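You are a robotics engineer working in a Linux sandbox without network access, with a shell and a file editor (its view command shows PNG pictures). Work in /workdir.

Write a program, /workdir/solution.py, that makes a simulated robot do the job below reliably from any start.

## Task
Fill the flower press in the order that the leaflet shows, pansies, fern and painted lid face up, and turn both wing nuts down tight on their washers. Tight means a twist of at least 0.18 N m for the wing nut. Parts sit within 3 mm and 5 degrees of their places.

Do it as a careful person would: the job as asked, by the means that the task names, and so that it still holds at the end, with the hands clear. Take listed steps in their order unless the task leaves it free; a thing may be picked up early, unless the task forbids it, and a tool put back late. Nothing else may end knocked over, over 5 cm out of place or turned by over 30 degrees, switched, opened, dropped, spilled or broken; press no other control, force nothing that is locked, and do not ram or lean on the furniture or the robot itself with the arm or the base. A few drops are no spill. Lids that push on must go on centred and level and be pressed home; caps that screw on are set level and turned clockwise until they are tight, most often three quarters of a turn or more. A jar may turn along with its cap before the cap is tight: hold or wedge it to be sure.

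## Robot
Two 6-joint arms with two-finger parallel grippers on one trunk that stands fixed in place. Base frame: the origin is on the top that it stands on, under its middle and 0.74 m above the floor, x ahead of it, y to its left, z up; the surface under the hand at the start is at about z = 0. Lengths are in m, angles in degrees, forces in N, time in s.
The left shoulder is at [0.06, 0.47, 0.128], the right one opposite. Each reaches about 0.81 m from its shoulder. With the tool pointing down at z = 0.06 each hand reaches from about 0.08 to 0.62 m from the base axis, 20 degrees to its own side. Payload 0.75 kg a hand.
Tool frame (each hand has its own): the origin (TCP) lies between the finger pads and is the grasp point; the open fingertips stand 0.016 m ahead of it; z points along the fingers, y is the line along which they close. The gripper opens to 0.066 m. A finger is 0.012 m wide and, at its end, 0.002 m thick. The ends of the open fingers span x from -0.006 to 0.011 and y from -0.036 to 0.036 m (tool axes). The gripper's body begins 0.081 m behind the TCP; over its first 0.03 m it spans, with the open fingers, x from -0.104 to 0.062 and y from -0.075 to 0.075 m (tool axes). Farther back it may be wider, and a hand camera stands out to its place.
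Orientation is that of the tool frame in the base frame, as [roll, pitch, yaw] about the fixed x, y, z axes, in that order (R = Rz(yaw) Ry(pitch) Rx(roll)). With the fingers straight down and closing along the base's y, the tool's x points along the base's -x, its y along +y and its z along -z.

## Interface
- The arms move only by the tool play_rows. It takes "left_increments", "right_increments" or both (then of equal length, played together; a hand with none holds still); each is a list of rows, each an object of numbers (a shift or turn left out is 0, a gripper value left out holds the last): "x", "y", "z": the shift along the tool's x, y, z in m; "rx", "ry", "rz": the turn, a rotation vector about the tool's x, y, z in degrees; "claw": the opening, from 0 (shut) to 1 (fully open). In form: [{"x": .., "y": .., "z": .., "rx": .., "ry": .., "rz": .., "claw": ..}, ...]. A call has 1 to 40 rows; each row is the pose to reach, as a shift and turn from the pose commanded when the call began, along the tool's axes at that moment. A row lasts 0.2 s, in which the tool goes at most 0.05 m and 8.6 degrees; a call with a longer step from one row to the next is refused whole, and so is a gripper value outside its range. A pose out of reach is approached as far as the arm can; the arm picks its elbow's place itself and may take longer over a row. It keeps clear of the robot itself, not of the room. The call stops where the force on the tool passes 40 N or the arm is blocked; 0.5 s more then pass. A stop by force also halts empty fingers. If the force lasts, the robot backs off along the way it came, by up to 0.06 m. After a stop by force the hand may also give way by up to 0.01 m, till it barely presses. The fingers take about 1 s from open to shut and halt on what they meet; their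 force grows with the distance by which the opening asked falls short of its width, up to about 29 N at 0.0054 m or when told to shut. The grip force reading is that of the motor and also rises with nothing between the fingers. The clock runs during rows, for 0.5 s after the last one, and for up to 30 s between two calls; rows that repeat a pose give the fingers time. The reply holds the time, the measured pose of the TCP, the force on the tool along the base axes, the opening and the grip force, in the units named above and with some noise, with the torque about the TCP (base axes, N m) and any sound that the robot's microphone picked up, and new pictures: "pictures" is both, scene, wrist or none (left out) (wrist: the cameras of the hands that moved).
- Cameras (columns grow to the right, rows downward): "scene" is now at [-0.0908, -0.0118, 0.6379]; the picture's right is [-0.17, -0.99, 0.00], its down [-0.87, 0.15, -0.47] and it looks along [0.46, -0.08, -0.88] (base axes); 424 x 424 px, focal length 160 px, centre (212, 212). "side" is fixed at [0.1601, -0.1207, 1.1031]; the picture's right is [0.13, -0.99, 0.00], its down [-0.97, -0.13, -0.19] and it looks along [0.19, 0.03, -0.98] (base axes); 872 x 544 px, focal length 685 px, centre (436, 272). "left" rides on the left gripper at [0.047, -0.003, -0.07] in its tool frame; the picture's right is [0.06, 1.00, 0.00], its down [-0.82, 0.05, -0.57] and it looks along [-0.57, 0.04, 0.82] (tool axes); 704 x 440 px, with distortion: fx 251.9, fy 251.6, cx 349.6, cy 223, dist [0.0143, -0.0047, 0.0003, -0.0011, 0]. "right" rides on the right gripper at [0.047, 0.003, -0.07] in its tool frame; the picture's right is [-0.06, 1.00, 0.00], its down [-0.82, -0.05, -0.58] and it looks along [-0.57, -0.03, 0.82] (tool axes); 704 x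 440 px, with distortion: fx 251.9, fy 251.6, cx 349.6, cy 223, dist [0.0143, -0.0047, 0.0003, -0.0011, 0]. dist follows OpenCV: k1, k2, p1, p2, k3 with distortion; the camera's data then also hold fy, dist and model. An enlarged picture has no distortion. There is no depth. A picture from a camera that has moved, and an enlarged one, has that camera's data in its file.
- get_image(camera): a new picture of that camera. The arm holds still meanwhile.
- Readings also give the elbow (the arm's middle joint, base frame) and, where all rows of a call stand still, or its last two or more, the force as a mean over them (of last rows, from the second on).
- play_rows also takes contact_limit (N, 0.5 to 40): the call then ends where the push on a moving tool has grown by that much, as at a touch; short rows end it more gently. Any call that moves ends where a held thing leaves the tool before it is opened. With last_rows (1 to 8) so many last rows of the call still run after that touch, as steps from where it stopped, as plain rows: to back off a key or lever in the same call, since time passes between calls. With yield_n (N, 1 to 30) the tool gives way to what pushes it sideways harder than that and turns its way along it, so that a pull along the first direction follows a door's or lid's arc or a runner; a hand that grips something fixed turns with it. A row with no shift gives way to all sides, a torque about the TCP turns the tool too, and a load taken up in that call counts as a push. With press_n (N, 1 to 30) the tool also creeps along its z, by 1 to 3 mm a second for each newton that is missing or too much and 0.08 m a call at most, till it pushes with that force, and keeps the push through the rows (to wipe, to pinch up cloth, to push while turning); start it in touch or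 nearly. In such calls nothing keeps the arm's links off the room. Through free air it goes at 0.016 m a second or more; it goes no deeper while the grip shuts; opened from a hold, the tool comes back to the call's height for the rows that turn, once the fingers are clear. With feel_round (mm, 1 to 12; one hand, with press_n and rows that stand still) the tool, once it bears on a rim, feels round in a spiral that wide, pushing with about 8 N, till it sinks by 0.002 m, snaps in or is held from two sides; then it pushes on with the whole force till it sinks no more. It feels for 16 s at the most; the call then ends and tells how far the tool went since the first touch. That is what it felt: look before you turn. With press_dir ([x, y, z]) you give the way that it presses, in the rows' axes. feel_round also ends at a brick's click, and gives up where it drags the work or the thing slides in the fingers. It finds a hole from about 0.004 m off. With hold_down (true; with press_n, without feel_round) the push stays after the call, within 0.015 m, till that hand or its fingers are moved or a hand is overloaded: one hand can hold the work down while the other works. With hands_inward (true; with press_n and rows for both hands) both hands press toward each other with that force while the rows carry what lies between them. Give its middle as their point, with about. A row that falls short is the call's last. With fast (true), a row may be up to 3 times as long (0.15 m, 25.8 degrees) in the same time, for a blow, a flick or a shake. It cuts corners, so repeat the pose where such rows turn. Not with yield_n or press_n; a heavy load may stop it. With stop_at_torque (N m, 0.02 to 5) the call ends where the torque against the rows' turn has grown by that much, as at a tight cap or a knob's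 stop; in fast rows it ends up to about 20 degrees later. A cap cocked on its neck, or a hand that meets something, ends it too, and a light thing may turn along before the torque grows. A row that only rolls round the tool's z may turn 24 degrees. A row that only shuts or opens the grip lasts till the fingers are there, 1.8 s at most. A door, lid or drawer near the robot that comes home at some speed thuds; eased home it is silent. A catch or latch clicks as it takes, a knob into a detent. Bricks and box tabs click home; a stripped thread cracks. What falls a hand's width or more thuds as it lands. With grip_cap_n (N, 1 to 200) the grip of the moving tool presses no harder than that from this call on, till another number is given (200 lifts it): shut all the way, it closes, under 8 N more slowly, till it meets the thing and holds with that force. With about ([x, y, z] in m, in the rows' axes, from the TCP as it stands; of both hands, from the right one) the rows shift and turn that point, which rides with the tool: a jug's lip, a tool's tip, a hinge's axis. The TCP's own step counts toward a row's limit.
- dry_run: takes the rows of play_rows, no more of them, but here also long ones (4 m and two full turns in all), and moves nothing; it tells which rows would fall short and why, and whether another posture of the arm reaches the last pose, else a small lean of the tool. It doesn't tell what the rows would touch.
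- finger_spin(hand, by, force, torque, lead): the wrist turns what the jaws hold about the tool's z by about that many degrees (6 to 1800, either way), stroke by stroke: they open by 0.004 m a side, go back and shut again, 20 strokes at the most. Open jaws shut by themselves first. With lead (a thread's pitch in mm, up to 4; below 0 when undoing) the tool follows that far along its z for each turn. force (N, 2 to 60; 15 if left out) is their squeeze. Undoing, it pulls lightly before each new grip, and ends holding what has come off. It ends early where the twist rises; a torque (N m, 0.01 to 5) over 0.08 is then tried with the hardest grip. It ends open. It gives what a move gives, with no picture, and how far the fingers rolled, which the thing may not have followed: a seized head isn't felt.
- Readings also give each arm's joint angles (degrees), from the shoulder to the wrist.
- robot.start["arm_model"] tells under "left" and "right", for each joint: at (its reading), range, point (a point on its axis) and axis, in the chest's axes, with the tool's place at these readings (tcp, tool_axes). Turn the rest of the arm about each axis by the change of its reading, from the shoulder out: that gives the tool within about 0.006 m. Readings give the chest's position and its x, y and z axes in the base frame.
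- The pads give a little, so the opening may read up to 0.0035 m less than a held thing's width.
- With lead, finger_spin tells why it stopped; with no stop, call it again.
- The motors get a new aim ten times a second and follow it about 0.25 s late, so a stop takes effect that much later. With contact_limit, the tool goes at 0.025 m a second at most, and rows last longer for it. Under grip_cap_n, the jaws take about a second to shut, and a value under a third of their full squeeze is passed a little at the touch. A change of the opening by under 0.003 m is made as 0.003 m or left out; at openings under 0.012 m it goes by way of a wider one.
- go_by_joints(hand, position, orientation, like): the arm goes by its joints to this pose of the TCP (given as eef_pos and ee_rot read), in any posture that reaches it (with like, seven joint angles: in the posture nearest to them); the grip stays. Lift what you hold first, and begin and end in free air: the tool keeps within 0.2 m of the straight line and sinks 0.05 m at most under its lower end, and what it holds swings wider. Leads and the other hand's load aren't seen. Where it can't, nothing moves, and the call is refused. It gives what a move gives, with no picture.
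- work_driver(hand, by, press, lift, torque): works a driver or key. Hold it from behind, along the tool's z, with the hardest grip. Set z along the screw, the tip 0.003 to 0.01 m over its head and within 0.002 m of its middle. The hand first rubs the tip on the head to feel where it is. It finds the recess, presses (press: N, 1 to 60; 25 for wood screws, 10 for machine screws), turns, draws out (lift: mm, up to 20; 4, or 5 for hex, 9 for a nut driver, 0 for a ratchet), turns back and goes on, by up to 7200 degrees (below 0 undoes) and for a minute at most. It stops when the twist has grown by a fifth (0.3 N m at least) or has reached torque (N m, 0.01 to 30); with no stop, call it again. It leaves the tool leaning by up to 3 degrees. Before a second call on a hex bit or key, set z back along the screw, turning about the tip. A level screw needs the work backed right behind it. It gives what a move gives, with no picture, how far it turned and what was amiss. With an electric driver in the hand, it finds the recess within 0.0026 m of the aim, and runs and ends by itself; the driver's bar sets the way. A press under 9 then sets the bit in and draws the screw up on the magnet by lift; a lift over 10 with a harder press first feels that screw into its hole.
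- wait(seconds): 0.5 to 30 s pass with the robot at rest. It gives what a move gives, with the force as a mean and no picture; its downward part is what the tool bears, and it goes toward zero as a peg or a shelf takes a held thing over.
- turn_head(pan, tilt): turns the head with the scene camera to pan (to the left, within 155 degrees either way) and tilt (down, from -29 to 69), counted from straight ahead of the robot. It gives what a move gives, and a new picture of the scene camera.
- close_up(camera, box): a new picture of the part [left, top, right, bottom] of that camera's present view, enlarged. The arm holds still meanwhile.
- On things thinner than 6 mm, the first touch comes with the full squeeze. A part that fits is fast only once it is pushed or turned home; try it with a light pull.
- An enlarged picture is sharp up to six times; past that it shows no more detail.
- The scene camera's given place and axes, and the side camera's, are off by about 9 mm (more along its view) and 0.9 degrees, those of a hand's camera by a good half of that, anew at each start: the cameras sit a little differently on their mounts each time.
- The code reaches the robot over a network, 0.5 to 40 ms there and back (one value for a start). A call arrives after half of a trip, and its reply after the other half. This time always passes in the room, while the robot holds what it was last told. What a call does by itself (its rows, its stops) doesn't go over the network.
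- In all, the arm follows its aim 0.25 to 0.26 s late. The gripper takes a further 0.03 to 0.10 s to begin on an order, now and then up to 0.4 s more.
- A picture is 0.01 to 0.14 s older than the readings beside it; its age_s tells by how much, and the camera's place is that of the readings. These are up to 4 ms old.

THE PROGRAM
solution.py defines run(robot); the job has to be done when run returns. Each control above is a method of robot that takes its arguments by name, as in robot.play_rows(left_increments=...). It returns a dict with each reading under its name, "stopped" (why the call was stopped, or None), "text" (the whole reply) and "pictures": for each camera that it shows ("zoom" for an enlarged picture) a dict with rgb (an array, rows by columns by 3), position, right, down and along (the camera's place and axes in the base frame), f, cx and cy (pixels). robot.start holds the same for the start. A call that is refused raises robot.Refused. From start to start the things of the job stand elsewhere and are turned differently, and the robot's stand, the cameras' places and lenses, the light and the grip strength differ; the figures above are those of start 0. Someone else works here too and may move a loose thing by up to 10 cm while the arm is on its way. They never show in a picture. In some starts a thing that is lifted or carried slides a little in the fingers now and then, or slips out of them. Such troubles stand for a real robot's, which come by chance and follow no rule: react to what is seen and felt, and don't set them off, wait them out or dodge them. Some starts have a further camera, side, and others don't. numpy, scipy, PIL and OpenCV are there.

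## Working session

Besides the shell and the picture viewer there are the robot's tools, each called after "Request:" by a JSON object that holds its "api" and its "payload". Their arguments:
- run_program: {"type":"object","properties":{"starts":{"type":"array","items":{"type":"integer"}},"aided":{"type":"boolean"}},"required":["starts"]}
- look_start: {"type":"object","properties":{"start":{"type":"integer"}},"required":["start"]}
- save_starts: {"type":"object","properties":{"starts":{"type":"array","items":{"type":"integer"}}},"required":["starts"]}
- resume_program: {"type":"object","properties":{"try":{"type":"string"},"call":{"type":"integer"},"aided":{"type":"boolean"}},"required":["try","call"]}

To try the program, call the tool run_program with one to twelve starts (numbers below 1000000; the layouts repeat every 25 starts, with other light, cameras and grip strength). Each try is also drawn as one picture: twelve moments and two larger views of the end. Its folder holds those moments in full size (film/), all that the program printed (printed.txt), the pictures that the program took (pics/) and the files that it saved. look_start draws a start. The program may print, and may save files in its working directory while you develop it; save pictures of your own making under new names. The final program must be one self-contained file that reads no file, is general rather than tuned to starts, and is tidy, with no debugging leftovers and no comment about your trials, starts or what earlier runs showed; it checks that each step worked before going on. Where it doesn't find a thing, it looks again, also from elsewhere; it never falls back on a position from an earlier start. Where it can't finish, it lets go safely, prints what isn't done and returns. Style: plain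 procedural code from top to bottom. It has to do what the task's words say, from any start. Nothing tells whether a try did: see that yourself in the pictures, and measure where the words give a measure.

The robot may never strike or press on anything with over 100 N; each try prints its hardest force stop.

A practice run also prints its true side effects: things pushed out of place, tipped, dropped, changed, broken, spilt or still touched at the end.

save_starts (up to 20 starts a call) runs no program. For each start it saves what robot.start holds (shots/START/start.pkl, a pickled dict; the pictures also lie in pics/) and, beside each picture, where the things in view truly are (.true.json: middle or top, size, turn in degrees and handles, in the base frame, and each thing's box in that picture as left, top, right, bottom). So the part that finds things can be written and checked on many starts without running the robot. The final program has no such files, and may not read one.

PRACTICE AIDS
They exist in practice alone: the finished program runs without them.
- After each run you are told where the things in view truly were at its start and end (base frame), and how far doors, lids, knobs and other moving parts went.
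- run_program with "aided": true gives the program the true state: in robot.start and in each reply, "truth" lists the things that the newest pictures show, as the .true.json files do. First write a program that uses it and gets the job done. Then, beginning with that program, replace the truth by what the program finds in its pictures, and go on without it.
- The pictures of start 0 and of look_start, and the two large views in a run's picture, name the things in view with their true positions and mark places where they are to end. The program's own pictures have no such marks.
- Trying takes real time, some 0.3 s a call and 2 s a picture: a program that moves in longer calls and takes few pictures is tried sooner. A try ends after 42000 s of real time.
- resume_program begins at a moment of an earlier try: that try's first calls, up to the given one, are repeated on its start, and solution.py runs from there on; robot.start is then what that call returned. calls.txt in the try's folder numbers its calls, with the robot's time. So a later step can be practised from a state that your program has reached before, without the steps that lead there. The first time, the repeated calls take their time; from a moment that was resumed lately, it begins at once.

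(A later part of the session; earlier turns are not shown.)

```bash
cd /workdir && cat src/p2_vision.py
```

```text
# ---------------------------------------------------------------- the parts

def block(x, y, z):
    return np.array([[a, b, c] for a in x for b in y for c in z], float)


def disc(radius, z, x=0.0, count=24):
    angles = np.arange(count) * 2 * np.pi / count
    return np.array([[x + radius * np.cos(a), radius * np.sin(a), c] for a in angles for c in z])


def plate(thickness, *colours):
    rims = [disc(0.004, [thickness], x) for x in (-STUD, STUD)]
    return dict(solids=[block(np.linspace(-0.095, 0.095, 11), (-0.027, 0.027), (0, thickness))], rims=rims, width=0.054,
                height=thickness, colours=colours, cell=0.002, rests=[(0, rot_z(a * RAD)) for a in range(0, 180, 4)])


# Each part has its origin in the middle of its underside. A rest is a height and turn at which it is looked for.
RISER = 0.021
STUD, STUD_TOP = 0.08, 0.074
HUB = 0.0069
WING = np.array([[6.8, 3.2], [14, 6.2], [17.6, 15.1], [14.8, 19.8], [10.3, 18.8], [5.3, 10.2]]) / 1000
WING_TIPS = np.array([[0, -WING[2, 0], WING[2, 1]], [0, WING[2, 0], WING[2, 1]]])
NUT_RESTS = ([(0, rot_z(a * RAD)) for a in range(0, 180, 15)]
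             + [(z, rot_z(a * RAD) @ rot_y(pitch * RAD) @ rot_z(roll * RAD)) for a in range(0, 360, 15)
                for z, pitch, roll in ((HUB, 90, -16), (HUB, 90, 0), (HUB, 90, 16), (0.0102, 115, 0))])
PARTS = {
    "base": dict(plate(0.0165, "wood"), rims=[]),
    "card": plate(0.004, "wood"),
    "felt": plate(0.004, "red"),
    "pansies": plate(0.004, "pale", "purple"),
    "fern": plate(0.004, "pale", "leaf"),
    "lid": plate(0.012, "teal", "petal"),
    "washer": dict(solids=[disc(0.012, [0.003])], rims=[disc(0.0038, [0.003])], width=0.024, height=0.003, colours=("steel",),
                   cell=0.001, rests=[(0, np.eye(3))]),
    "nut": dict(solids=[disc(HUB, (0, 0.0096))] + [np.array([[x, s * r, z] for r, z in WING for x in (-0.0015, 0.0015)]) for s in (-1, 1)],
                rims=[], width=2 * WING[2, 0], height=WING[:, 1].max(), colours=("brass",), cell=0.001, rests=NUT_RESTS),
    "studs": dict(solids=[np.r_[disc(0.003, np.linspace(0.054, STUD_TOP - 0.0015, 3), x), disc(0.0019, [STUD_TOP], x)] for x in (-STUD, STUD)],
                  rims=[], colours=("steel",), open_below=0.056),
}
PRINTS = dict(pansies="purple", fern="leaf", lid="petal")

# The layers in the leaflet's order, and the press as one body at each stage of its filling.
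LEAFLET = ["card", "pansies", "felt", "card", "fern", "felt", "card", "lid"]
STAGES = ["base"] + [f"press filled to layer {n + 1}" for n in range(len(LEAFLET))]
for below, stage, layer in zip(STAGES, STAGES[1:], LEAFLET):
    PARTS[stage] = dict(plate(PARTS[below]["height"] + PARTS[layer]["height"], *{*PARTS[below]["colours"], *PARTS[layer]["colours"]}), rims=[])


def is_plate(kind):
    return kind not in ("washer", "nut")


def placed_solids(kind, p, R):
    return [p + solid @ R.T for solid in PARTS[kind]["solids"]]


def finger_solids(gap):
    return [np.r_[block((-0.002, 0.0082), side * (gap / 2 + np.array([0, 0.002])), [TIP]),
                  block((-0.026, 0.032), side * (gap / 2 + np.array([0, 0.009])), [-0.045]),
                  block((-0.02, 0.02), [side * (gap / 2 + 0.024)], (-0.045, -0.065))] for side in (-1, 1)]


# ---------------------------------------------------------------- finding and measuring parts

def ramp(value, low, high):
    return np.clip((value - low) / (high - low), 0, 1)


def study(view, camera):
    """Add to a view how well each pixel fits each colour, judged against the board as this camera shows it."""
    mat = shrink(mat_pixels(view["rgb"]), 2)
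    blue, green, light = tones(view["rgb"], 0.7)
    if mat.mean() > 0.08 or "mat" not in camera:
        camera["mat"] = [np.median(t[mat]) for t in (blue, green, light)]
    blue, green, light = (t - m for t, m in zip((blue, green, light), camera["mat"]))
    warm, cool, lit = ramp(blue, -0.5, -0.68), ramp(blue, -0.3, -0.1), ramp(light, -1.2, -0.8)
    grey = ramp(blue, -0.12, -0.26) * ramp(blue, -0.72, -0.58) * ramp(abs(green), 0.16, 0.09)
    view["colours"] = dict(
        mat=ramp(np.hypot(blue, 2 * green), 0.34, 0.18), wood=warm * ramp(abs(green - 0.05), 0.18, 0.11) * lit,
        brass=warm * ramp(green, 0.03, 0.11) * ramp(green, 0.36, 0.28), red=warm * ramp(green, -0.1, -0.2),
        teal=cool * ramp(green, 0.12, 0.24), purple=cool * ramp(green, -0.08, -0.18), leaf=ramp(blue, -0.28, -0.42) * ramp(green, 0.16, 0.26),
        pale=ramp(blue, -0.12, -0.24) * ramp(blue, -0.78, -0.66) * ramp(light, 0.28, 0.44),
        petal=ramp(green, 0.14, 0.06) * ramp(light, 0.2, 0.4), steel=grey * ramp(light, -0.8, -0.5))
    view["light"] = light
    beyond = abs(on_level(view, np.indices(mat.shape)[::-1].transpose(1, 2, 0), MAT)[..., :2]) > BOARD - 0.003
    view["table"] = beyond.any(-1) & (view["colours"]["wood"] > 0.3)
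    view["smooth"] = cv2.GaussianBlur(view["rgb"].astype(np.float32), (0, 0), 0.6)
    view["seen"] = shrink(np.ones(mat.shape, bool), 3)
    return view


def hull(view, solid):
    """The corners of a convex solid that make its outline in a view, in order, and their pixels."""
    solid = solid[(solid - view["p"]) @ view["R"][:, 2] > 0.008]
    pixels = project(view, solid)
    order = cv2.convexHull(pixels.astype(np.float32), returnPoints=False)[:, 0] if len(solid) > 2 else []
    return solid[order], pixels[order]


def silhouette(view, solids):
    mask = np.zeros(view["rgb"].shape[:2], np.uint8)
    for solid in solids:
        pixels = hull(view, solid)[1]
        if len(pixels):
            cv2.fillConvexPoly(mask, np.round(pixels * 8).astype(np.int32), 1, shift=3)
    return mask > 0


def without(view, solids):
    return dict(view, seen=view["seen"] & ~grow(silhouette(view, solids), 3))


def sample(image, pixels):
    pixels = pixels.astype(np.float32)
    return cv2.remap(image.astype(np.float32, copy=False), pixels[..., 0], pixels[..., 1], cv2.INTER_LINEAR)


def likeness(view, kind):
    return np.max([view["colours"][colour] for colour in PARTS[kind]["colours"]], axis=0)


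def level_grid(centre, half, cell, z):
    x, y = (c + cell * np.arange(-round(h / cell), round(h / cell) + 1) for c, h in zip(centre, half))
    return np.stack(np.broadcast_arrays(x[None], y[:, None], z), -1)


def search(view, kind, centre, half, least):
    """Rough poses, with their scores, at which a part lying at centre's height and within half of it matches the view."""
    part = PARTS[kind]
    cell, level = part["cell"], centre[2] + (0.008 if kind == "nut" else part["height"])
    pad = int(max(norm(solid).max() for solid in part["solids"]) * 1.15 / cell) + 5
    grid = level_grid(centre[:2], np.array([half, half]) + pad * cell, cell, level)
    pixels = project(view, grid)
    seen = sample(view["seen"] & ~(view["table"] & ("wood" in part["colours"])), pixels)
    match = seen * (2 * sample(likeness(view, kind), pixels) - 1)
    if (match > 0).sum() < 60:
        return []
    ray = np.r_[centre[:2], level] - view["p"]
    found = []
    for lift, R in part["rests"]:
        z, inside = centre[2] + lift, np.zeros((2 * pad + 1,) * 2, np.uint8)
        for k, solid in enumerate(part["solids"] + part["rims"]):
            solid = solid @ R.T + z * UP
            flat = (solid[:, :2] - np.outer(solid[:, 2] - level, ray[:2] / ray[2])) / cell + pad
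            cv2.fillConvexPoly(inside, cv2.convexHull(np.round(flat * 8).astype(np.int32)), int(k < len(part["solids"])), shift=3)
        ring = grow(inside, 3) & (inside == 0)
        pattern = (inside / inside.sum() - ring / ring.sum()).astype(np.float32)
        score = cv2.matchTemplate(match, pattern, cv2.TM_CCORR) / np.maximum(cv2.matchTemplate(seen, abs(pattern), cv2.TM_CCORR), 1.3)
        peaks = (score > least) & (score == cv2.dilate(score, np.ones((9, 9), np.uint8)))
        found += [(score[i, j], np.r_[grid[i + pad, j + pad, :2], z], R) for i, j in np.argwhere(peaks)]
    return sorted(found, key=lambda f: -f[0])


def outline(view, kind, p, R):
    """Points along the part's visible outline, and the way out of the part in the picture."""
    part = PARTS[kind]
    loops = [hull(view, solid) for solid in placed_solids(kind, p, R)]
    count = len(loops)
    loops += [hull(view, p + rim @ R.T) for rim in part["rims"]]
    points, ways = [np.zeros((0, 3))], [np.zeros((0, 2))]
    for k, (corners, pixels) in enumerate(loops):
        if len(corners) < 3:
            continue
        sides = np.roll(pixels, -1, 0) - pixels
        ends = np.r_[0, np.cumsum(np.minimum(norm(sides), 900))]
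        marks = np.arange(0.5, ends[-1], 4 if count == 1 and k == 0 and ends[-1] > 400 else 1.2)
        i = np.searchsorted(ends, marks) - 1
        some = corners[i] + (np.roll(corners, -1, 0) - corners)[i] * ((marks - ends[i]) / np.diff(ends)[i])[:, None]
        way = sides[i][:, ::-1] * [1, -1] / norm(sides[i])[:, None] * (1 if k < count else -1)
        keep = (some - p) @ R[:, 2] > part.get("open_below", -1)
        for _, other in loops[:k] + loops[k + 1:count] if k < count else ():
            if len(other) > 2:
                outward = (np.roll(other, -1, 0) - other)[:, ::-1] * [1, -1]
                keep &= (((project(view, some) + 1.5 * way)[:, None] - other) * outward).sum(-1).max(1) > 0
        points.append(some[keep])
        ways.append(way[keep])
    points, ways = np.concatenate(points), np.concatenate(ways)
    shown = sample(view["seen"], project(view, points)[None])[0] > 0.9 if len(points) else []
    return points[shown], ways[shown]


def edges(view, like, pixels, ways, span):
    """How far along each way the part's edge lies, and how clear that edge is."""
    steps = np.arange(-span - 3, span + 3.1, 0.5)
    lines = pixels[:, None] + steps[:, None] * ways[:, None]
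    colour, like, seen = sample(view["smooth"], lines), sample(like, lines), sample(view["seen"], lines)
    slope = norm(np.gradient(colour, 0.5, axis=1)) / (colour.mean(-1).mean(1, keepdims=True) + 20)
    slope = ndimage.gaussian_filter1d(slope, 1, axis=1)
    like = ndimage.uniform_filter1d(like, 4, axis=1)
    before, after, middle = like[:, 2:-10], like[:, 10:-2], slope[:, 6:-6]
    crest = (middle >= slope[:, 5:-7]) & (middle > slope[:, 7:-5]) & (seen[:, 6:-6] > 0.9)
    clear = crest * np.sqrt(middle) * ramp(middle, 0.015, 0.04) * (0.1 + before) * (0.3 + np.maximum(before - after, 0))
    rows, best = np.arange(len(lines)), (clear * np.exp(-0.7 * (steps[6:-6] / span) ** 2)).argmax(1)
    a, b, c = (slope[rows, best + 6 + k] for k in (-1, 0, 1))
    offset = steps[best + 6] + 0.5 * np.clip((c - a) / (2 * np.maximum(2 * b - a - c, 1e-9)), -0.5, 0.5)
    return offset, np.minimum(clear[rows, best] / 0.2, 1)


def freedom(x=0.0, z=0.0, tilt=0.0, yaw=0.0):
    """The ways in which a pose may be off, as columns: shift, and turn about the part's origin."""
    return np.diag([x, x, z, tilt * RAD, tilt * RAD, yaw * RAD])


def fit_outline(view, kind, p, R, free, slack):
    """Fit a pose that is within about slack of the part to its edges. Gives the pose and the share of edge found."""
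    like, amounts, start = likeness(view, kind), np.zeros(free.shape[1]), (p, R)
    widest = float(np.clip(slack * view["focal"][0] / norm(p - view["p"]), 3, 24))
    share = 0.0
    for span in np.round(np.r_[np.geomspace(widest, 3, 5), 2.5, 2.5] * 2) / 2:
        points, ways = outline(view, kind, p, R)
        if len(points) < 20:
            return p, R, 0.0
        own, pixels = (points - p) @ R, project(view, points)
        offset, clear = edges(view, like, pixels, ways, span)
        for scale in span * np.array([0.8, 0.5, 0.3]):
            d = (p + own @ R.T - view["p"]) @ view["R"]
            pull = np.c_[ways, -(ways * d[:, :2]).sum(1) / d[:, 2]] @ view["R"].T * view["focal"][0] / d[:, 2:]
            J = np.c_[pull, np.cross(own @ R.T, pull)] @ free
            miss = offset - ((project(view, p + own @ R.T) - pixels) * ways).sum(1)
            weight = clear / (1 + (miss / scale) ** 2) ** 2 / (6 * scale ** 2)
            amounts += np.linalg.solve(J.T * weight @ J + np.eye(len(amounts)), J.T @ (miss * weight) - amounts)
            change = free @ amounts
            p, R = start[0] + change[:3], turn(change[3:]) @ start[1]
        share = np.mean((abs(miss) < 1.3) * ramp(clear, 0.1, 0.4))
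    return p, R, share


def overlap(view, kind, p, R):
    """How well the part's colour fills its outline and ends there: 1 at best."""
    inside = silhouette(view, placed_solids(kind, p, R))
    ring = grow(inside, int(np.clip(0.003 * view["focal"][0] / norm(p - view["p"]), 2, 8))) & ~inside & view["seen"]
    ring &= ~(view["table"] & ("wood" in PARTS[kind]["colours"]))
    inside &= view["seen"]
    if min(inside.sum(), ring.sum()) < 30:
        return 0.0
    like = likeness(view, kind)
    return like[inside].mean() - like[ring].mean()


def mean_in(view, image, solids):
    inside = silhouette(view, solids) & view["seen"]
    return image[inside].mean() if inside.sum() > 3 else np.nan


def shows_hole(view, kind, p, R, x):
    """Whether the part's colour gives way at one of its holes; None where that is out of sight."""
    z = [PARTS[kind]["height"]]
    hole, face = (project(view, p + disc(radius, z, x) @ R.T)[None] for radius in (0.0015, 0.008))
    if sample(view["seen"], hole).min() < 0.9:
        return None
    change = [np.median(sample(image, face)) - np.percentile(sample(image, hole), 25) for image in (view["light"], likeness(view, kind))]
    return bool(max(change) > 0.25)


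def shows_studs(view, kind, p, R):
    heights = (PARTS[kind]["height"] + 0.002, max(MAT + STUD_TOP - p[2] - 0.006, 0.018))
    shafts = [mean_in(view, view["colours"]["steel"], [p + disc(0.002, heights, x) @ R.T]) for x in (-STUD, STUD)]
    return any(share > 0.4 for share in shafts) and not any(share < 0.2 for share in shafts)


def is_genuine(view, kind, p, R):
    """Tell a part from other things of its colour and size: by its print, its studs or its holes."""
    part = PARTS[kind]
    if not is_plate(kind):
        return kind == "nut" or shows_hole(view, kind, p, R, 0) is not False
    middle = [p + block((-0.05, 0.05), (-0.015, 0.015), [part["height"]]) @ R.T]
    if kind in PRINTS and not mean_in(view, view["colours"][PRINTS[kind]], middle) > 0.12:
        return False
    if kind in STAGES:
        return kind == STAGES[-1] or shows_studs(view, kind, p, R)
    return any(shows_hole(view, kind, p, R, x) for x in (-STUD, STUD))


def measure(view, kind, centre, half):
    """The parts of a kind that a view shows within half of centre, each with its fitted pose and a score."""
    found, tried = [], []
    for _, p, R in search(view, kind, centre, half, 0.3):
        middle = p + R[:, 2] * PARTS[kind]["height"] / 2
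        if sum(norm(middle - other) < PARTS[kind]["width"] / 2 for other in tried) >= (5 if kind == "nut" else 1):
            continue
        tried.append(middle)
        free = freedom(0.006, 0.006, 3, 6)
        if kind in STAGES:
            _, p, R = (search(view, kind, p, 0.02, 0.3) + [(0, p, R)])[0]
        if kind == "nut":
            free = np.c_[freedom(0.003, 0.0003, 1.5, 10), np.r_[0, 0, 0, 15 * RAD * R[:, 2]]]
        guesses = [p + along * R[:, 0] for along in ((0, -0.008, 0.008) if is_plate(kind) else (0,))]
        p, R, share = max((fit_outline(view, kind, guess, R, free, 3 * PARTS[kind]["cell"]) for guess in guesses), key=lambda fit: fit[2])
        score = (overlap(view, kind, p, R) + share) / 2
        if score > 0.4 and is_genuine(view, kind, p, R):
            found.append(dict(kind=kind, p=p, R=R, score=score))
    return distinct(found)


def middle_of(thing):
    return thing["p"] + thing["R"][:, 2] * PARTS[thing["kind"]]["height"] / 2


def spine(thing):
    """Points along the middle of a part; all of it lies within about half its width of them."""
    reach = 0.07 * is_plate(thing["kind"])
    return middle_of(thing) + np.outer(np.linspace(-reach, reach, 15), thing["R"][:, 0])


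def apart(a, b):
    return norm(spine(a)[:, None, :2] - spine(b)[:, :2]).min()


def distinct(things):
    kept = []
    for thing in sorted(things, key=lambda t: -t["score"]):
        if all(apart(thing, other) > PARTS[thing["kind"]]["width"] / 2 for other in kept):
            kept.append(thing)
    return kept


def scan(views, kind, level):
    """All parts of a kind that lie on the board at about that height, in the head's pictures of its two halves."""
    tiles = [(0, 0.22, 0.25)] if is_plate(kind) else [(x, y, 0.08) for x in (-0.15, 0, 0.15) for y in (0.075, 0.225, 0.375)]
    found = [thing for view, side in zip(views, (1, -1)) for x, y, half in tiles
             for thing in measure(view, kind, np.array([x, side * y, level]), half)]
    return distinct([thing for thing in found if (abs(middle_of(thing)[:2]) < BOARD + 0.03 * (thing["score"] > 0.7)).all()])
```

```bash
cd /workdir && cat src/p3_hands.py src/p4_task.py
```

```text
# ---------------------------------------------------------------- looking round

def survey(w):
    """Take the arms out of the way, picture the board and note where it is bare."""
    for arm in w["arms"]:
        park(w, arm)
    halves = [block((-0.2, 0.2), (-0.02 * side, 0.46 * side), (0, 0.05)) for side in (1, -1)]
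    w["views"] = [study(head_picture(w, corners), w["head"]) for corners in halves]
    cells = level_grid((0, 0), BOARD + 0.01, 0.003, MAT)
    left, right = (sample(view["colours"]["mat"], project(view, cells)) > 0.5 for view in w["views"])
    inner = (abs(cells[..., :2]) < BOARD - 0.012).all(-1)
    taken = ~np.where(cells[..., 1] > 0, left, right) & inner
    taken = grow(ndimage.binary_opening(taken, np.ones((2, 2))), 1)
    w["maps"] = dict(cells=cells, room=ndimage.distance_transform_edt(~taken) * 0.003,
                     tops=cells[::2, ::2][taken[::2, ::2]] + 0.02 * UP)


def see(w, arm):
    view = study(look(w, arm), arm)
    p, R = hand_pose(w, arm)
    return without(view, [p + solid @ R.T for solid in finger_solids(arm["gap"])])


def stack_top(w):
    return MAT + PARTS[w["press"]["kind"]]["height"]


def stud_tips(w):
    return [w["press"]["p"] + w["press"]["R"] @ [x, 0, STUD_TOP] for x in (-STUD, STUD)]


# ---------------------------------------------------------------- room for the hand

# Boxes that hold the hand above its fingertips, as lowest and highest corner in the tool frame.
HAND_BOXES = np.array([[[-0.025, -0.078, -0.102], [0.028, 0.078, -0.07]], [[0.03, -0.015, -0.1], [0.066, 0.015, -0.068]],
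                       [[-0.115, -0.03, -0.145], [-0.04, 0.03, -0.094]], [[-0.04, -0.03, -0.2], [0.03, 0.03, -0.1]]])


def clearance(w, p, R, gap):
    """The least distance of the hand, but for its fingertips, from the board and what stands on it."""
    fingers = [[[-half, min(side * gap / 2, side * (gap / 2 + thick)), z - 0.03], [half + 0.004, max(side * gap / 2, side * (gap / 2 + thick)), z]]
               for side in (-1, 1) for z, half, thick in ((-0.012, 0.022, 0.02), (-0.042, 0.03, 0.024))]
    boxes = np.r_[HAND_BOXES, fingers]
    studs = [tip - depth * UP for tip in stud_tips(w) for depth in np.arange(0, 0.06, 0.005)]
    lid = w["press"]["p"] + block(np.linspace(-0.095, 0.095, 20), (-0.025, 0, 0.025), [stack_top(w) - MAT]) @ w["press"]["R"].T
    points = (np.r_[w["maps"]["tops"], studs, lid] - p) @ R
    points = points[norm(points) < 0.23]
    outside = np.maximum(boxes[:, None, 0] - points, points - boxes[:, None, 1])
    lowest = min((p + block(*box.T) @ R.T)[:, 2].min() for box in boxes)
    return min(lowest - MAT, np.min(norm(np.maximum(outside, 0)) + np.minimum(outside.max(-1), 0), initial=1))


def held_pose(w, arm):
    p, R = hand_pose(w, arm)
    return p + R @ arm["held"]["p"], R @ arm["held"]["R"]


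def hang(arm, R):
    """How far the fingers and what they hold reach below the grasp point, with the tool turned to R."""
    solids = finger_solids(arm["gap"])
    if arm["held"]:
        solids += placed_solids(arm["held"]["kind"], arm["held"]["p"], arm["held"]["R"])
    return -(np.concatenate(solids) @ R[2]).min()


def lean_to_reach(w, arm, p, R):
    origin, axes = w["board"]
    outward = p - axes.T @ (arm["shoulder"] - origin)
    axis = np.cross(outward, UP) / norm(outward[:2])
    leaned = [turn(angle * RAD * axis) @ R for angle in range(0, 31, 2)]
    return next((option for option in leaned if ease(w, arm, p, option) > -2 * RAD), R)


def travel(w, arm, p, R, level=None):
    """Rise, then cross the board to above a pose, with the hand and its load no lower than level."""
    level = level or MAT + STUD_TOP + 0.012
    rise(w, arm, level + hang(arm, hand_pose(w, arm)[1]))
    above = np.r_[p[:2], max(p[2], level + hang(arm, R))]
    move(w, arm, above, lean_to_reach(w, arm, above, R), speed=0.12 if arm["held"] else 0.2, rest=3)


def lower(w, arm, height, speed=0.04):
    """Go straight down to a height; the joints that set the sideways place stay as they are."""
    p, R = hand_pose(w, arm)
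    move(w, arm, np.r_[p[:2], height], R, speed, rest=3, free=False)


# ---------------------------------------------------------------- taking and setting down

# The grip on each kind, the place on the pads that meets it, and how far from its middle a layer is taken.
SQUEEZE = dict(card=14, felt=14, pansies=14, fern=14, lid=20, washer=12, nut=15)
PAD = np.array([0.003, 0, TIP])
OFF_MIDDLE = 0.035

# A lying nut is taken with the hand leaning one way, and stood up with it leaning the other way.
NUT_LEANS = ((-18, 50), (24, -42))


def is_lying(thing):
    return thing["kind"] == "nut" and tilt_of(thing["R"]) > 30 * RAD


def grips_on(w, arm, thing):
    """Ways to grip a part: the tool's place and axes, and a small mark against the less liked ones."""
    kind, p, R = thing["kind"], thing["p"], thing["R"]
    if is_lying(thing):
        tips = (p + WING_TIPS @ R.T).mean(0)
        axes = [tool_down(heading(R[:, 2]) + np.pi * (lean > 0), lean * RAD) for lean, _ in NUT_LEANS]
        return [(np.r_[tips[:2], MAT] - A @ (PAD + [0.002 * np.sign(-A[2, 0]), 0, 0]), A, 0.1 * k) for k, A in enumerate(axes)]
    if kind == "nut":
        axes = [tool_down(heading(R[:, 0]) + yaw) for yaw in (0, np.pi)]
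        return [(p + R[:, 2] * 0.005 + TIP * UP, A, 0) for A in axes]
    if kind == "washer":
        axes = [tool_down(yaw * RAD) for yaw in range(0, 360, 15)]
        return [(p - 0.002 * UP - A @ PAD, A, 0.1 * abs(A[1, 0])) for A in axes]
    if kind in STAGES:
        ways = [(R @ tool_down(yaw, lean * RAD), x, abs(x) + abs(lean) / 100) for yaw in (0, np.pi)
                for x in (-0.025, 0, 0.025) for lean in (-16, -8, 0, 8, 16)]
        return [(p + R @ [x, 0, 0.005] - A @ PAD, A, mark) for A, x, mark in ways]
    axes = [R @ tool_down(yaw) for yaw in (0, np.pi)]
    return [(p + OFF_MIDDLE * A[:, 0] - 0.002 * R[:, 2] - A @ PAD, A, 0.3 * (arm["side"] * A[0, 0] < 0 and kind in PRINTS)) for A in axes]


def opening_for(kind):
    return min(PARTS[kind]["width"] + 0.014, OPENING)


def best_grip(w, arm, thing, view):
    """The grip that the arm reaches with most room to spare: its merit (under 0 if none will do), place and axes."""
    gap, rated = opening_for(thing["kind"]), []
    for p, R, mark in grips_on(w, arm, thing):
        p = p + UP * max(MAT - (p + block((-0.002, 0.008), [0], [TIP])[:, :] @ R.T)[:, 2].min() - 0.0003, 0)
        reach = ease(w, arm, p, R) / (12 * RAD) + 0.5
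        if reach < 0:
            rated.append((reach, p, R))
            continue
        feet = p + block((-0.002, 0.003, 0.008), np.outer((-1, 1), gap / 2 + np.array([-0.003, 0, 0.003])).ravel(), [TIP]) @ R.T
        pixels = project(view, feet)[None]
        crowded = (sample(view["seen"], pixels) * (1 - sample(view["colours"]["mat"], pixels))).mean()
        room = clearance(w, p, R, gap) / 0.008
        rated.append((min(reach, room, 1.5) * (1 - 0.7 * crowded) * (1 - mark), p, R))
    return max(rated, key=lambda grip: grip[0])


def snap_to_rest(thing):
    """A part that is seen level and near the board or its risers lies exactly so."""
    if tilt_of(thing["R"]) < 3 * RAD:
        for level in (MAT, RISER):
            if abs(thing["p"][2] - level) < 0.003:
                return dict(thing, p=np.r_[thing["p"][:2], level], R=rot_z(heading(thing["R"][:, 0])))
    return thing


def look_closer(w, arm, thing, half):
    """Find a part again in the hand's camera."""
    view = see(w, arm)
    level = MAT if is_lying(thing) else thing["p"][2]
    found = [t for t in measure(view, thing["kind"], np.r_[middle_of(thing)[:2], level], half) if t["score"] > 0.55]
    if not found:
        raise Setback(f"the hand's camera does not show the {thing['kind']} where it was seen before")
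    thing = max(found, key=lambda t: t["score"] - 3 * norm(middle_of(t) - middle_of(thing)))
    rested = snap_to_rest(thing)
    if rested is not thing:
        p, R, _ = fit_outline(view, thing["kind"], rested["p"], rested["R"], freedom(x=0.002, yaw=3), 0.002)
        thing = dict(thing, p=p, R=R)
    #D say('closer', thing['kind'], '%.2f' % thing['score'], middle_of(thing) * 1000, 'tilt %.0f' % (tilt_of(thing['R']) / RAD), 'roll %.0f' % (np.arcsin(thing['R'][2, 1]) / RAD), trs(w, thing['kind'], near=thing['p']))
    return thing, view


def take(w, arm, thing):
    """Look at a part from far and from near, grip it and make sure that it is held."""
    kind = thing["kind"]
    _, p, R = best_grip(w, arm, thing, w["views"][int(thing["p"][1] < 0)])
    set_fingers(w, arm, OPENING)
    travel(w, arm, p, tool_down(heading(-R[:, 0])))
    thing, view = look_closer(w, arm, thing, 0.06)
    merit, p, R = best_grip(w, arm, thing, view)
    if merit < 0:
        raise Setback(f"the {arm['name']} hand has no room to grip the {kind}")
    hover = (PARTS[kind]["height"] + 0.008) * UP
    travel(w, arm, p, R)
    set_fingers(w, arm, opening_for(kind))
    move(w, arm, p + hover, lean_to_reach(w, arm, p + hover, R), speed=0.1, rest=3)
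    thing, _ = look_closer(w, arm, thing, 0.012)
    p, R, _ = min(grips_on(w, arm, thing), key=lambda grip: norm(grip[0] - p) + 0.1 * norm(turn_vector(grip[1] @ R.T)))
    settle(w, arm, p + hover / 2, R, within=0.0015 if is_plate(kind) else 0.0008)
    lower(w, arm, max(p[2], MAT + hang(arm, R) - 0.0005))
    p, R = hand_pose(w, arm)
    set_fingers(w, arm, 0, SQUEEZE.get(kind, 25))
    #D say('gripped', hs(w, arm))
    if abs(arm["gap"] - PARTS[kind]["width"] + 0.001) > 0.0035:
        raise Setback(f"the fingers shut to {arm['gap'] * 1000:.0f} mm, not on the {kind}")

    # Shutting centres the part between the fingers, and squares a flat-sided one with them.
    place, axes = R.T @ (thing["p"] - p), R.T @ thing["R"]
    if is_plate(kind):
        square = turn(np.cross(axes[:, 1], [0, np.sign(axes[1, 1]), 0]))
        place, axes = PAD + square @ (place - PAD), square @ axes
    place[1] -= (place + axes @ WING_TIPS.mean(0) * (kind == "nut"))[1]
    arm["held"] = dict(kind=kind, p=place, R=axes, gap=arm["gap"])


def measure_hold(w, arm, view):
    """See how the part sits in the fingers now. Gives how far that is from how it sat before."""
    held, (p, R) = arm["held"], hand_pose(w, arm)
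    spread = [0.004, 0.001, 0.003, RAD, 6 * RAD, RAD] if is_plate(held["kind"]) else [0.003, 0.001, 0.0015, 2 * RAD, 6 * RAD, 3 * RAD]
    free = np.kron(np.eye(2), R) * spread
    before = held_pose(w, arm)
    place, axes, share = fit_outline(view, held["kind"], *before, free, 0.002)
    if share < 0.75:
        tries = [(before[0] + R @ [x, 0, z], turn(R[:, 1] * pitch * RAD) @ before[1])
                 for x in (-0.006, 0, 0.006) for z in (0, 0.003) for pitch in (-12, -4, 0, 4, 12)]
        place, axes, share = max([(place, axes, share)] + [fit_outline(view, held["kind"], *guess, free, 0.004) for guess in tries], key=lambda fit: fit[2])
    if share < 0.4:
        raise Setback(f"the {held['kind']} is not seen between the fingers")
    moved = norm(np.concatenate(placed_solids(held["kind"], place, axes)) - np.concatenate(placed_solids(held["kind"], *before))).max()
    held.update(p=R.T @ (place - p), R=R.T @ axes)
    #D say('hold %.2f moved %.1f' % (share, moved * 1000), held['p'] * 1000, 'z', held['R'][:2, 2] / RAD, 'at', place * 1000)
    return moved


def release(w, arm):
    kind, arm["held"] = arm["held"]["kind"], None
    set_fingers(w, arm, opening_for(kind))
    rise(w, arm, MAT + STUD_TOP + 0.012 + hang(arm, hand_pose(w, arm)[1]))


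def set_down(w, arm, p, R):
    """Stand the held part on the board, with the tool above p and turned to R."""
    travel(w, arm, p, R, level=0.045 if arm["held"]["kind"] in STAGES else None)
    settle(w, arm, np.r_[p[:2], MAT + hang(arm, R) + 0.01], R, within=0.002, tries=2)
    lower(w, arm, MAT + hang(arm, hand_pose(w, arm)[1]) - 0.0005)
    #D say('down', hs(w, arm))
    release(w, arm)


def set_aside(w, arm, near, keep_off=None):
    """Set the held part down on bare board as near to a point as there is room, a nut on its foot."""
    held, maps = arm["held"], w["maps"]
    if held["kind"] == "nut" and abs(held["R"][2, 2]) < 0.85:
        lean = NUT_LEANS[int(held["R"][0, 2] > 0)][1] * RAD
        options = [tool_down(yaw * RAD, lean) for yaw in range(0, 360, 20)]
    else:
        options = [rot_z(yaw * RAD) @ held["R"].T for yaw in range(0, 360, 90)]
    radius = PARTS[held["kind"]]["width"] / 2 + 0.018
    usable = (maps["room"] > radius) & (abs(maps["cells"][..., :2]) < BOARD - radius).all(-1)
    spots = maps["cells"][::3, ::3][usable[::3, ::3]]
    for spot in spots[np.argsort(norm(spots[:, :2] - near[:2]))][:400]:
        rated = []
        for R in options:
            thing = dict(kind=held["kind"], p=spot, R=rot_z(heading((R @ held["R"])[:, 0])))
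            p = np.r_[(spot - R @ held["p"])[:2], MAT + hang(arm, R)]
            cells = (spine(thing)[None, :, :2] - maps["cells"][0, 0, :2]) / 0.003
            if sample(maps["room"] * usable, cells).min() > radius and ease(w, arm, p, R) > 0 and (not keep_off or apart(thing, keep_off) > radius + 0.045):
                rated.append((min(ease(w, arm, p, R) / (20 * RAD), clearance(w, p, R, opening_for(held["kind"])) / 0.015), p, R))
        merit, p, R = max(rated, key=lambda option: option[0], default=(0, None, None))
        if merit > 0.3:
            return set_down(w, arm, p, R)
    raise Setback(f"there is no room to set the {held['kind']} down")


# ---------------------------------------------------------------- the press

def find_press(w):
    found = scan(w["views"], w["press"]["kind"], MAT)
    if not found:
        raise Setback("the head camera does not show the press")
    best = found[0]
    #D say('press', ['%.2f' % t['score'] for t in found], best['p'] * 1000, '%.1f' % (heading(best['R'][:, 0]) / RAD), trs(w, 'base'))
    w["press"].update(p=np.r_[best["p"][:2], MAT], R=rot_z(heading(best["R"][:, 0]) % np.pi))


def measure_press(w, arm, view):
    """Place the press by its body, and then exactly by its studs."""
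    press = w["press"]
    if arm["held"]:
        view = without(view, placed_solids(arm["held"]["kind"], *held_pose(w, arm)))
    p, R, share = fit_outline(view, press["kind"], press["p"], press["R"], freedom(x=0.004, yaw=3), 0.005)
    #D say('body %.2f' % share, p * 1000, '%.1f' % (heading(R[:, 0]) / RAD))
    p, R, share = fit_outline(view, "studs", p, R, freedom(x=0.0015, yaw=1), 0.002)
    #D say('studs %.2f' % share, p * 1000, '%.1f' % (heading(R[:, 0]) / RAD), trs(w, 'base'))
    if share < 0.4:
        raise Setback("the hand's camera does not show the studs where they were")
    press.update(p=p, R=R)


def work_place(w):
    """Where the press is to stand: along the near edge of the board, between the two arms."""
    return dict(w["press"], p=np.array([-0.145, -w["board"][0][1], MAT]), R=rot_z(np.pi / 2))


def tool_pose(arm, p, R):
    """The pose of the tool that gives the held part this pose."""
    axes = R @ arm["held"]["R"].T
    return p - axes @ arm["held"]["p"], axes


def best_arm(w, thing):
    view = w["views"][int(thing["p"][1] < 0)]
    merit, arm = max(((best_grip(w, arm, thing, view)[0], arm) for arm in w["arms"]), key=lambda pair: pair[0])
    if merit < 0:
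        raise Setback(f"neither hand can grip the {thing['kind']} where it lies")
    return arm


def move_press(w):
    arm, goal = best_arm(w, w["press"]), work_place(w)
    take(w, arm, w["press"])
    options = [tool_pose(arm, goal["p"], goal["R"] @ rot_z(yaw)) for yaw in (0, np.pi)]
    set_down(w, arm, *max(options, key=lambda pose: ease(w, arm, *pose)))
    w["press"] = goal


def loose(w, kind):
    """The parts of a kind that are not in the press, the surest first."""
    level = MAT if kind == "nut" else RISER
    return [thing for thing in scan(w["views"], kind, level) if apart(thing, w["press"]) > 0.03]


def bring_over(w, arm, x, options, aside):
    """Carry the held part to just above the studs, at x along the press and turned by one of the options."""
    def pose(yaw, height):
        return tool_pose(arm, w["press"]["p"] + w["press"]["R"] @ [x, 0, STUD_TOP + height], w["press"]["R"] @ rot_z(yaw))

    yaw = min(options, key=lambda yaw: arm["side"] * -pose(yaw, 0)[1][1, 0])
    p, R = pose(yaw, 0.008)
    travel(w, arm, p + R @ aside, R)
    move(w, arm, p + R @ aside, R, rest=4)
    view = see(w, arm)
    measure_hold(w, arm, view)
    measure_press(w, arm, view)
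    plate = is_plate(arm["held"]["kind"])
    ok = settle(w, arm, *pose(yaw, 0.005), within=0.0005, lever=0.11 if plate else 0.0, tries=8)
    #D say('over', ok, hs(w, arm), held_pose(w, arm)[0] * 1000, '%.1f' % (heading(held_pose(w, arm)[1][:, 0]) / RAD))


def slide_down(w, arm, height):
    """Lower the held part until its underside is at that height."""
    lower(w, arm, hand_pose(w, arm)[0][2] + height - held_pose(w, arm)[0][2])
    #D say('slid', hs(w, arm), held_pose(w, arm)[0] * 1000, '%.1f' % (heading(held_pose(w, arm)[1][:, 0]) / RAD))


def thread_on(w, arm, x, options, aside):
    kind = arm["held"]["kind"]
    for _ in range(3):
        bring_over(w, arm, x, options, aside)
        slide_down(w, arm, MAT + STUD_TOP - 0.008)
        moved = measure_hold(w, arm, see(w, arm))
        if moved < 0.0025 and held_pose(w, arm)[0][2] < MAT + STUD_TOP - 0.005:
            slide_down(w, arm, stack_top(w) + 0.003)
            release(w, arm)
            return
    raise Setback(f"the {kind} does not go onto the studs")


def add_layer(w):
    count = STAGES.index(w["press"]["kind"])
    kind = LEAFLET[count]
    found = loose(w, kind)
    if not found:
        raise Setback(f"the head camera does not show a {kind}")
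    thing = found[0]
    arm = best_arm(w, thing)
    take(w, arm, thing)
    thread_on(w, arm, 0, (0, np.pi), np.array([0.02, 0.047 * arm["side"], 0]))
    view = see(w, arm)
    p, R, share = fit_outline(view, kind, w["press"]["p"] + (stack_top(w) - MAT) * UP, w["press"]["R"], freedom(0.003, 0.004, 2, 2), 0.004)
    #D say('seated %.2f %.2f' % (share, overlap(view, kind, p, R)), p * 1000, R[:2, 2] / RAD, trs(w, dict(card='corr', pansies='pansy').get(kind, kind), near=w['press']['p']), '|', trs(w, 'base'))
    w["press"]["kind"] = STAGES[count + 1]


def add_washer(w, arm):
    found = [t for t in loose(w, "washer") if t["score"] > 0.7]
    #D say('washers', [(round(t['score'], 2), t['p'] * 1000) for t in found])
    thing = max(found, key=lambda t: arm["side"] * t["p"][1])
    take(w, arm, thing)
    thread_on(w, arm, STUD * arm["side"], np.arange(0, 360, 10) * RAD, np.array([0.03, 0.0, 0]))
    #D see(w, arm); say(trs(w, 'washer'))
```

```bash
cd /workdir && for f in dev/build.py dev/debug.py dev/ns.py dev/e9.py dev/e10.py dev/e11.py dev/off.py dev/pv.py; do echo "=== $f"; cat $f; done; ls runs | tail -30; ls runs/026* ; ls shots
```

```text
=== dev/build.py
"""build.py main.py [run_folder call]  -> development solution.py"""
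import sys,glob,pickle,zlib,base64
src=''.join(open(f).read() for f in sorted(glob.glob('/workdir/src/p*.py')))
src=src.replace('#D ','')
state,base='',0
if len(sys.argv)>2:
    base=int(sys.argv[3]); M=pickle.loads(zlib.decompress(open(f'/workdir/runs/{sys.argv[2]}/log.pkl.z','rb').read()))[1]
    state=base64.b64encode(zlib.compress(M[base])).decode()
open('/workdir/solution.py','w').write(src+open('/workdir/dev/debug.py').read()+''.join(open('/workdir/dev/'+f).read() for f in sys.argv[1].split('+'))+f'\n_BASE={base}\n_STATE={state!r}\n')
=== dev/debug.py

# ======== development wrapper (not part of the final program)
import pickle as _pk, copy as _cp, base64 as _b64, zlib as _zl, traceback as _tb, sys as _sys
np.set_printoptions(precision=1, suppress=True, linewidth=200)
_LOG = []; _W = {}; _MARK = {}
class _Rob:
    def __init__(s, r):
        s._r = r; s.start = r.start; s.Refused = r.Refused; s.truth = r.start.get('truth'); s.last = r.start
        s._keep('start', {}, r.start)
    def _keep(s, name, kw, rep):
        q = dict(rep); q['pictures'] = {c: {k: v for k, v in p.items() if k != 'rgb'} for c, p in rep.get('pictures', {}).items()}
        f = _sys._getframe(); st = []
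        while f and len(st) < 9:
            st.append(f.f_code.co_name); f = f.f_back
        ws = _W.get('w')
        snap = _cp.deepcopy({k: v for k, v in ws.items() if k not in ('robot', 'head', 'maps', 'views')}) if ws and q['pictures'] else None
        if snap and 'head' in ws: snap['head'] = {k: ws['head'][k] for k in 'pR'}
        _LOG.append((name, kw, q, st[2:], snap))
    def __getattr__(s, name):
        def call(**kw):
            rep = getattr(s._r, name)(**kw); s._keep(name, kw, rep)
            if rep.get('truth') and rep.get('pictures'): s.truth = rep['truth']
            if 'time_s' in rep: s.last = rep
            if rep.get('stopped'): print('  [%d] STOPPED %s' % (len(_LOG) - 1 + _BASE, rep['stopped']))
            return rep
        return call
def mark(w, name):
    take_readings(w, w['robot'].wait(seconds=0.5))
    n = len(_LOG) - 1 + _BASE
    _MARK[n] = _pk.dumps({k: (dict(v, rgb=v['rgb'] * 0) if k == 'head' else v) for k, v in w.items() if k not in ('robot', 'views', 'maps')})
    print('MARK', n, name, 't=%.0f' % w['robot'].last['time_s'])
def say(*a): print('  [%d]' % (len(_LOG) - 1 + _BASE), *a)
def run(robot):
    r = _Rob(robot)
    try:
        if _STATE:
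            w = _pk.loads(_zl.decompress(_b64.b64decode(_STATE))); w['robot'] = r
        else:
            w = dict(robot=r, board=(np.zeros(3), np.eye(3)), arms=[make_arm(robot.start, n) for n in ('left', 'right')])
        _W['w'] = w
        main(w, bool(_STATE))
    except Exception:
        print(_tb.format_exc())
    finally:
        open('log.pkl.z', 'wb').write(_zl.compress(_pk.dumps((_LOG, _MARK))))
def true_board(w):
    if 'tb' not in w:
        T = w['robot'].start['truth']
        ys = {'felt': (0.408, -0.156), 'corr': (0.324, 0.156, -0.408), 'fern': (0.24,), 'pans': (-0.24,), 'pain': (-0.324,)}
        b = [t for t in T if 'project board' in t['name']][0]
        A, B = [], []
        for t in T:
            if t['name'][:4] in ys and 'centre' in t:
                y = min(ys[t['name'][:4]], key=lambda y: abs(y - t['centre'][1] + b['centre'][1]))
                A.append(y); B.append(t['centre'][:2])
        c = np.polyfit(A, np.array(B), 1)
        R = rot_z(np.arctan2(-c[0, 0], c[0, 1]))
        w['tb'] = (np.r_[c[1], 0] - 0.02 * R[:, 0], R)
    return w['tb']
def tru(w, name, fresh=None):
    if not w['robot'].truth: return []
    name = dict(base='press base', pansies='pansy', nut='wing nut', lid='press lid').get(name, name)
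    if fresh: w['robot'].get_image(camera=fresh)
    o, R = true_board(w)
    return [(R.T @ (np.array(t['centre']) - o), wrap(t['yaw'] * RAD - heading(R[:, 0])), t['tilt']) for t in w['robot'].truth if name in t['name'] and 'centre' in t and 'yaw' in t]
def trs(w, name, fresh=None, near=None):
    T = tru(w, name, fresh)
    if near is not None: T = sorted(T, key=lambda t: norm(t[0][:2] - near[:2]))[:1]
    return ' '.join('%s y%.0f t%s' % (p * 1000, y / RAD, t) for p, y, t in T)
def hs(w, a):
    p, R = hand_pose(w, a); r = w['robot'].last; n = a['name']
    return '%s p%s yaw%.1f z%s gap%.1f gf%.1f F%s T%s' % (n[0], p * 1000, heading(-R[:, 0]) / RAD, R[:2, 2] / RAD, r[n + '_finger_gap'] * 1000, r[n + '_grip_force'], np.array(r[n + '_wrist_force']), r[n + '_ft_torque'])
=== dev/ns.py
def nutstate(w, a, label):
    r = w['robot']; T = r.last.get('truth') or r.truth
    if not T: return say(label, hs(w, a))
    o, R = true_board(w); p = hand_pose(w, a)[0]
    N = sorted([(R.T @ (np.array(t['centre']) - o), t['yaw'], t['tilt']) for t in T if 'wing nut' in t['name']], key=lambda t: norm(t[0] - p))[:1]
    B = ['%s %.0f' % (R.T @ (np.array(t['centre']) - o) * 1000, t['yaw']) for t in T if 'press base' in t['name']]
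    say(label, hs(w, a), 'q5 %.0f' % (a['q'][5] / RAD), *['%s %.0f t%.0f' % (n[0] * 1000, n[1], n[2]) for n in N], *B, r.last.get('sound', ''))
def extra(r): return [l for l in r['text'].split('\n') if not l.startswith(('left_', 'right_', 'chest', 'head'))]
def rows(w, a, R, **kw):
    r = take_readings(w, w['robot'].play_rows(**{a['name'] + '_increments': R}, **kw))
    if r['stopped']: a['aim'] = a['q'].copy(); print(extra(r))
    else: a['aim'][5] += R[-1].get('rz', 0) * RAD
    return r
=== dev/e9.py
def main(w, resumed):
    if not resumed:
        true_board(w)
        for a in w['arms']: park(w, a)
        find_board(w)
        for a in w['arms']:
            calibrate_hand(w, a); park(w, a)
        mark(w, 'calibrated')
    survey(w)
    w['press'] = scan(w['views'], 'base', MAT)[0]; w['stack'] = ['base']
    for k in range(4):
        try:
            nuts = [t for t in scan(w['views'], 'nut', MAT)[:2] if is_lying(t)]
            say('nuts', [(round(t['score'], 2), middle_of(t) * 1000, round(tilt_of(t['R']) / RAD)) for t in nuts])
            if not nuts: break
            t = nuts[0]
            G = [best_grip(w, a, t, w['views'][int(t['p'][1] < 0)]) for a in w['arms']]; say('merit', [round(g[0], 2) for g in G])
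            a = w['arms'][int(G[1][0] > G[0][0])]
            take(w, a, t)
            rise(w, a, 0.06); v = see(w, a); measure_hold(w, a, v)
            set_aside(w, a, np.array([-0.13, -w['board'][0][1] + a['side'] * 0.21]))
            p, R = hand_pose(w, a); move(w, a, p, tool_down(heading(-R[:, 0]))); see(w, a); say(trs(w, 'nut', near=p))
        except Setback as e:
            say('SETBACK', e); a['held'] = None; set_fingers(w, a, OPENING)
        survey(w)
    mark(w, 'nuts')
=== dev/e10.py
def main(w, resumed):
    while w['press']['kind'] != STAGES[-1]:
        survey(w); find_press(w)
        add_layer(w)
        mark(w, 'layer')
    for arm in w['arms']:
        survey(w); find_press(w)
        add_washer(w, arm)
        mark(w, 'washer')
=== dev/e11.py
def main(w, resumed):
    a, b = w['arms']
    tip = stud_tips(w)[1]
    R = tool_down(heading(-hand_pose(w, a)[1][:, 0]))
    settle(w, a, np.r_[tip[:2], 0.097] - R @ [0.002, 0, 0], R, lever=0); lower(w, a, 0.092)
    see(w, a); nutstate(w, a, 'ready'); mark(w, 'final')
    set_fingers(w, a, 0, 200); nutstate(w, a, 'shut')
    r = rows(w, a, [dict(rz=float(z)) for z in np.arange(1, 31) * 5], stop_at_torque=0.25); nutstate(w, a, 'turned')
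    see(w, a); nutstate(w, a, 'rest')
    for k in range(12):
        if a['q'][5] > 160 * RAD: break
        r = rows(w, a, [dict(rz=float(z)) for z in (5, 10, 15, 15, 15)]); nutstate(w, a, 'more')
        if r['stopped']: break
    see(w, a)
=== dev/off.py
"""offline helpers"""
import sys,glob,pickle,zlib,json,os,time,copy
sys.path.insert(0,'/workdir/dev')
exec(''.join(open(f).read() for f in sorted(glob.glob('/workdir/src/p*.py'))))
from mont import mont
np.set_printoptions(precision=1,suppress=True,linewidth=200)
def load(run):
    L,M=pickle.loads(zlib.decompress(open(f'/workdir/runs/{run}/log.pkl.z','rb').read()))
    files={}
    for f in sorted(glob.glob(f'/workdir/runs/{run}/pics/*.png'),key=lambda f:int(os.path.basename(f).split('_')[0])): files.setdefault(os.path.basename(f)[:-4].split('_')[1],[]).append(f)
    for e in reversed(L):
        for c,p in e[2]['pictures'].items(): p['file']=files[c].pop() if files.get(c) else None
    return L
def raw(e):
    c,p=list(e[2]['pictures'].items())[0]
    return c,make_view(dict(p,rgb=cv2.imread(p['file'])[...,::-1]))
def hview(L,i,refine=True):
    c,v=raw(L[i]); w=copy.deepcopy(L[i][4]); arm=[a for a in w['arms'] if a['name']==c][0]
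    v['p'],v['R']=camera_pose(w,arm,arm['q'],arm['errors'])
    placed=refine and (place_by_grid(v,False) or place_by_grid(v,True))
    if placed: learn_from_view(w,arm,arm['q'],placed); v['p'],v['R']=camera_pose(w,arm,arm['q'],arm['errors'])
    p,R=hand_pose(w,arm); v=without(study(v,arm),[p+f@R.T for f in finger_solids(arm['gap'])])
    return w,arm,v
def board_frame(s):
    T={(t['name'],tuple(t['centre'])):t for f in glob.glob(f'/workdir/shots/{s%25}/pics/*.true.json') for t in json.load(open(f))['things'] if 'centre' in t}.values()
    Ls=np.array(sorted([t['centre'][:2] for t in T if t['name'][:4] in('corr','felt','fern','pans','pain')],key=lambda c:c[1]))
    R=rot_z(-np.arctan(np.polyfit(Ls[:,1],Ls[:,0],1)[0]))
    return np.r_[Ls.mean(0),0]-R[:,0]*0.02,R,list(T)
def rect(v,c,half,res,R=np.eye(3)):
    a,b=np.meshgrid(np.arange(-half,half,res),np.arange(half,-half,-res))
    q=project(v,c+a[...,None]*R[:,0]+b[...,None]*R[:,1]).astype(np.float32)
    return cv2.remap(v['rgb'],q[...,0],q[...,1],cv2.INTER_CUBIC)[...,::-1].copy()

def zview(L,i):
    c,v=raw(L[i]); return study(dict(v,**L[i][4]['head']),{})
def draw(v,things,im=None,k=1):
    im=cv2.resize(v['rgb'][...,::-1],None,fx=k,fy=k,interpolation=cv2.INTER_CUBIC) if im is None else im
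    for t in things:
        pts,_=outline(v,t['kind'],t['p'],t['R'])
        for u in (project(v,pts)+.5)*k-.5: cv2.circle(im,tuple(np.round(u).astype(int).tolist()),int(k>2),(0,255,0) if t['kind']!='base' else (0,0,255),-1)
    return im
def truths(L,i,w):
    o,R=w['tb']; return [(t['name'],R.T@(np.array(t['centre'])-o),wrap(t['yaw']*RAD-heading(R[:,0])),t['tilt']) for t in L[i][2].get('truth',[]) if 'centre' in t and 'yaw' in t]
=== dev/pv.py
"""pv.py run base cols width i1 i2 ... : pictures by call number"""
exec(open('dev/off.py').read())
L=load(sys.argv[1]); base=int(sys.argv[2]); ims=[]
for i in sys.argv[5:]:
    k=int(i)-base
    while not L[k][2]['pictures']: k-=1
    im=raw(L[k])[1]['rgb'][...,::-1].copy(); cv2.putText(im,str(k+base),(4,18),0,0.6,(0,255,255),2); ims.append(im)
mont(ims,'pics/a1.png',int(sys.argv[3]),int(sys.argv[4]))
006_start3
006_start4
006_start5
006_start6
006_start7
007_start0
008_start0
008_start3
009_start0
010_start0
011_start0
012_start0
013_start1
013_start15
013_start4
013_start9
014_start0
014_start4
015_start4
016_start4
017_start4
018_start4
019_start4
020_start4
021_start4
022_start4
023_start4
024_start4
025_start4
026_start4
calls.txt
film
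film.png
log.pkl.z
pics
printed.txt
solution.py
0
1
10
11
12
13
14
15
16
17
18
19
2
20
21
22
23
24
3
4
5
6
7
8
9
```

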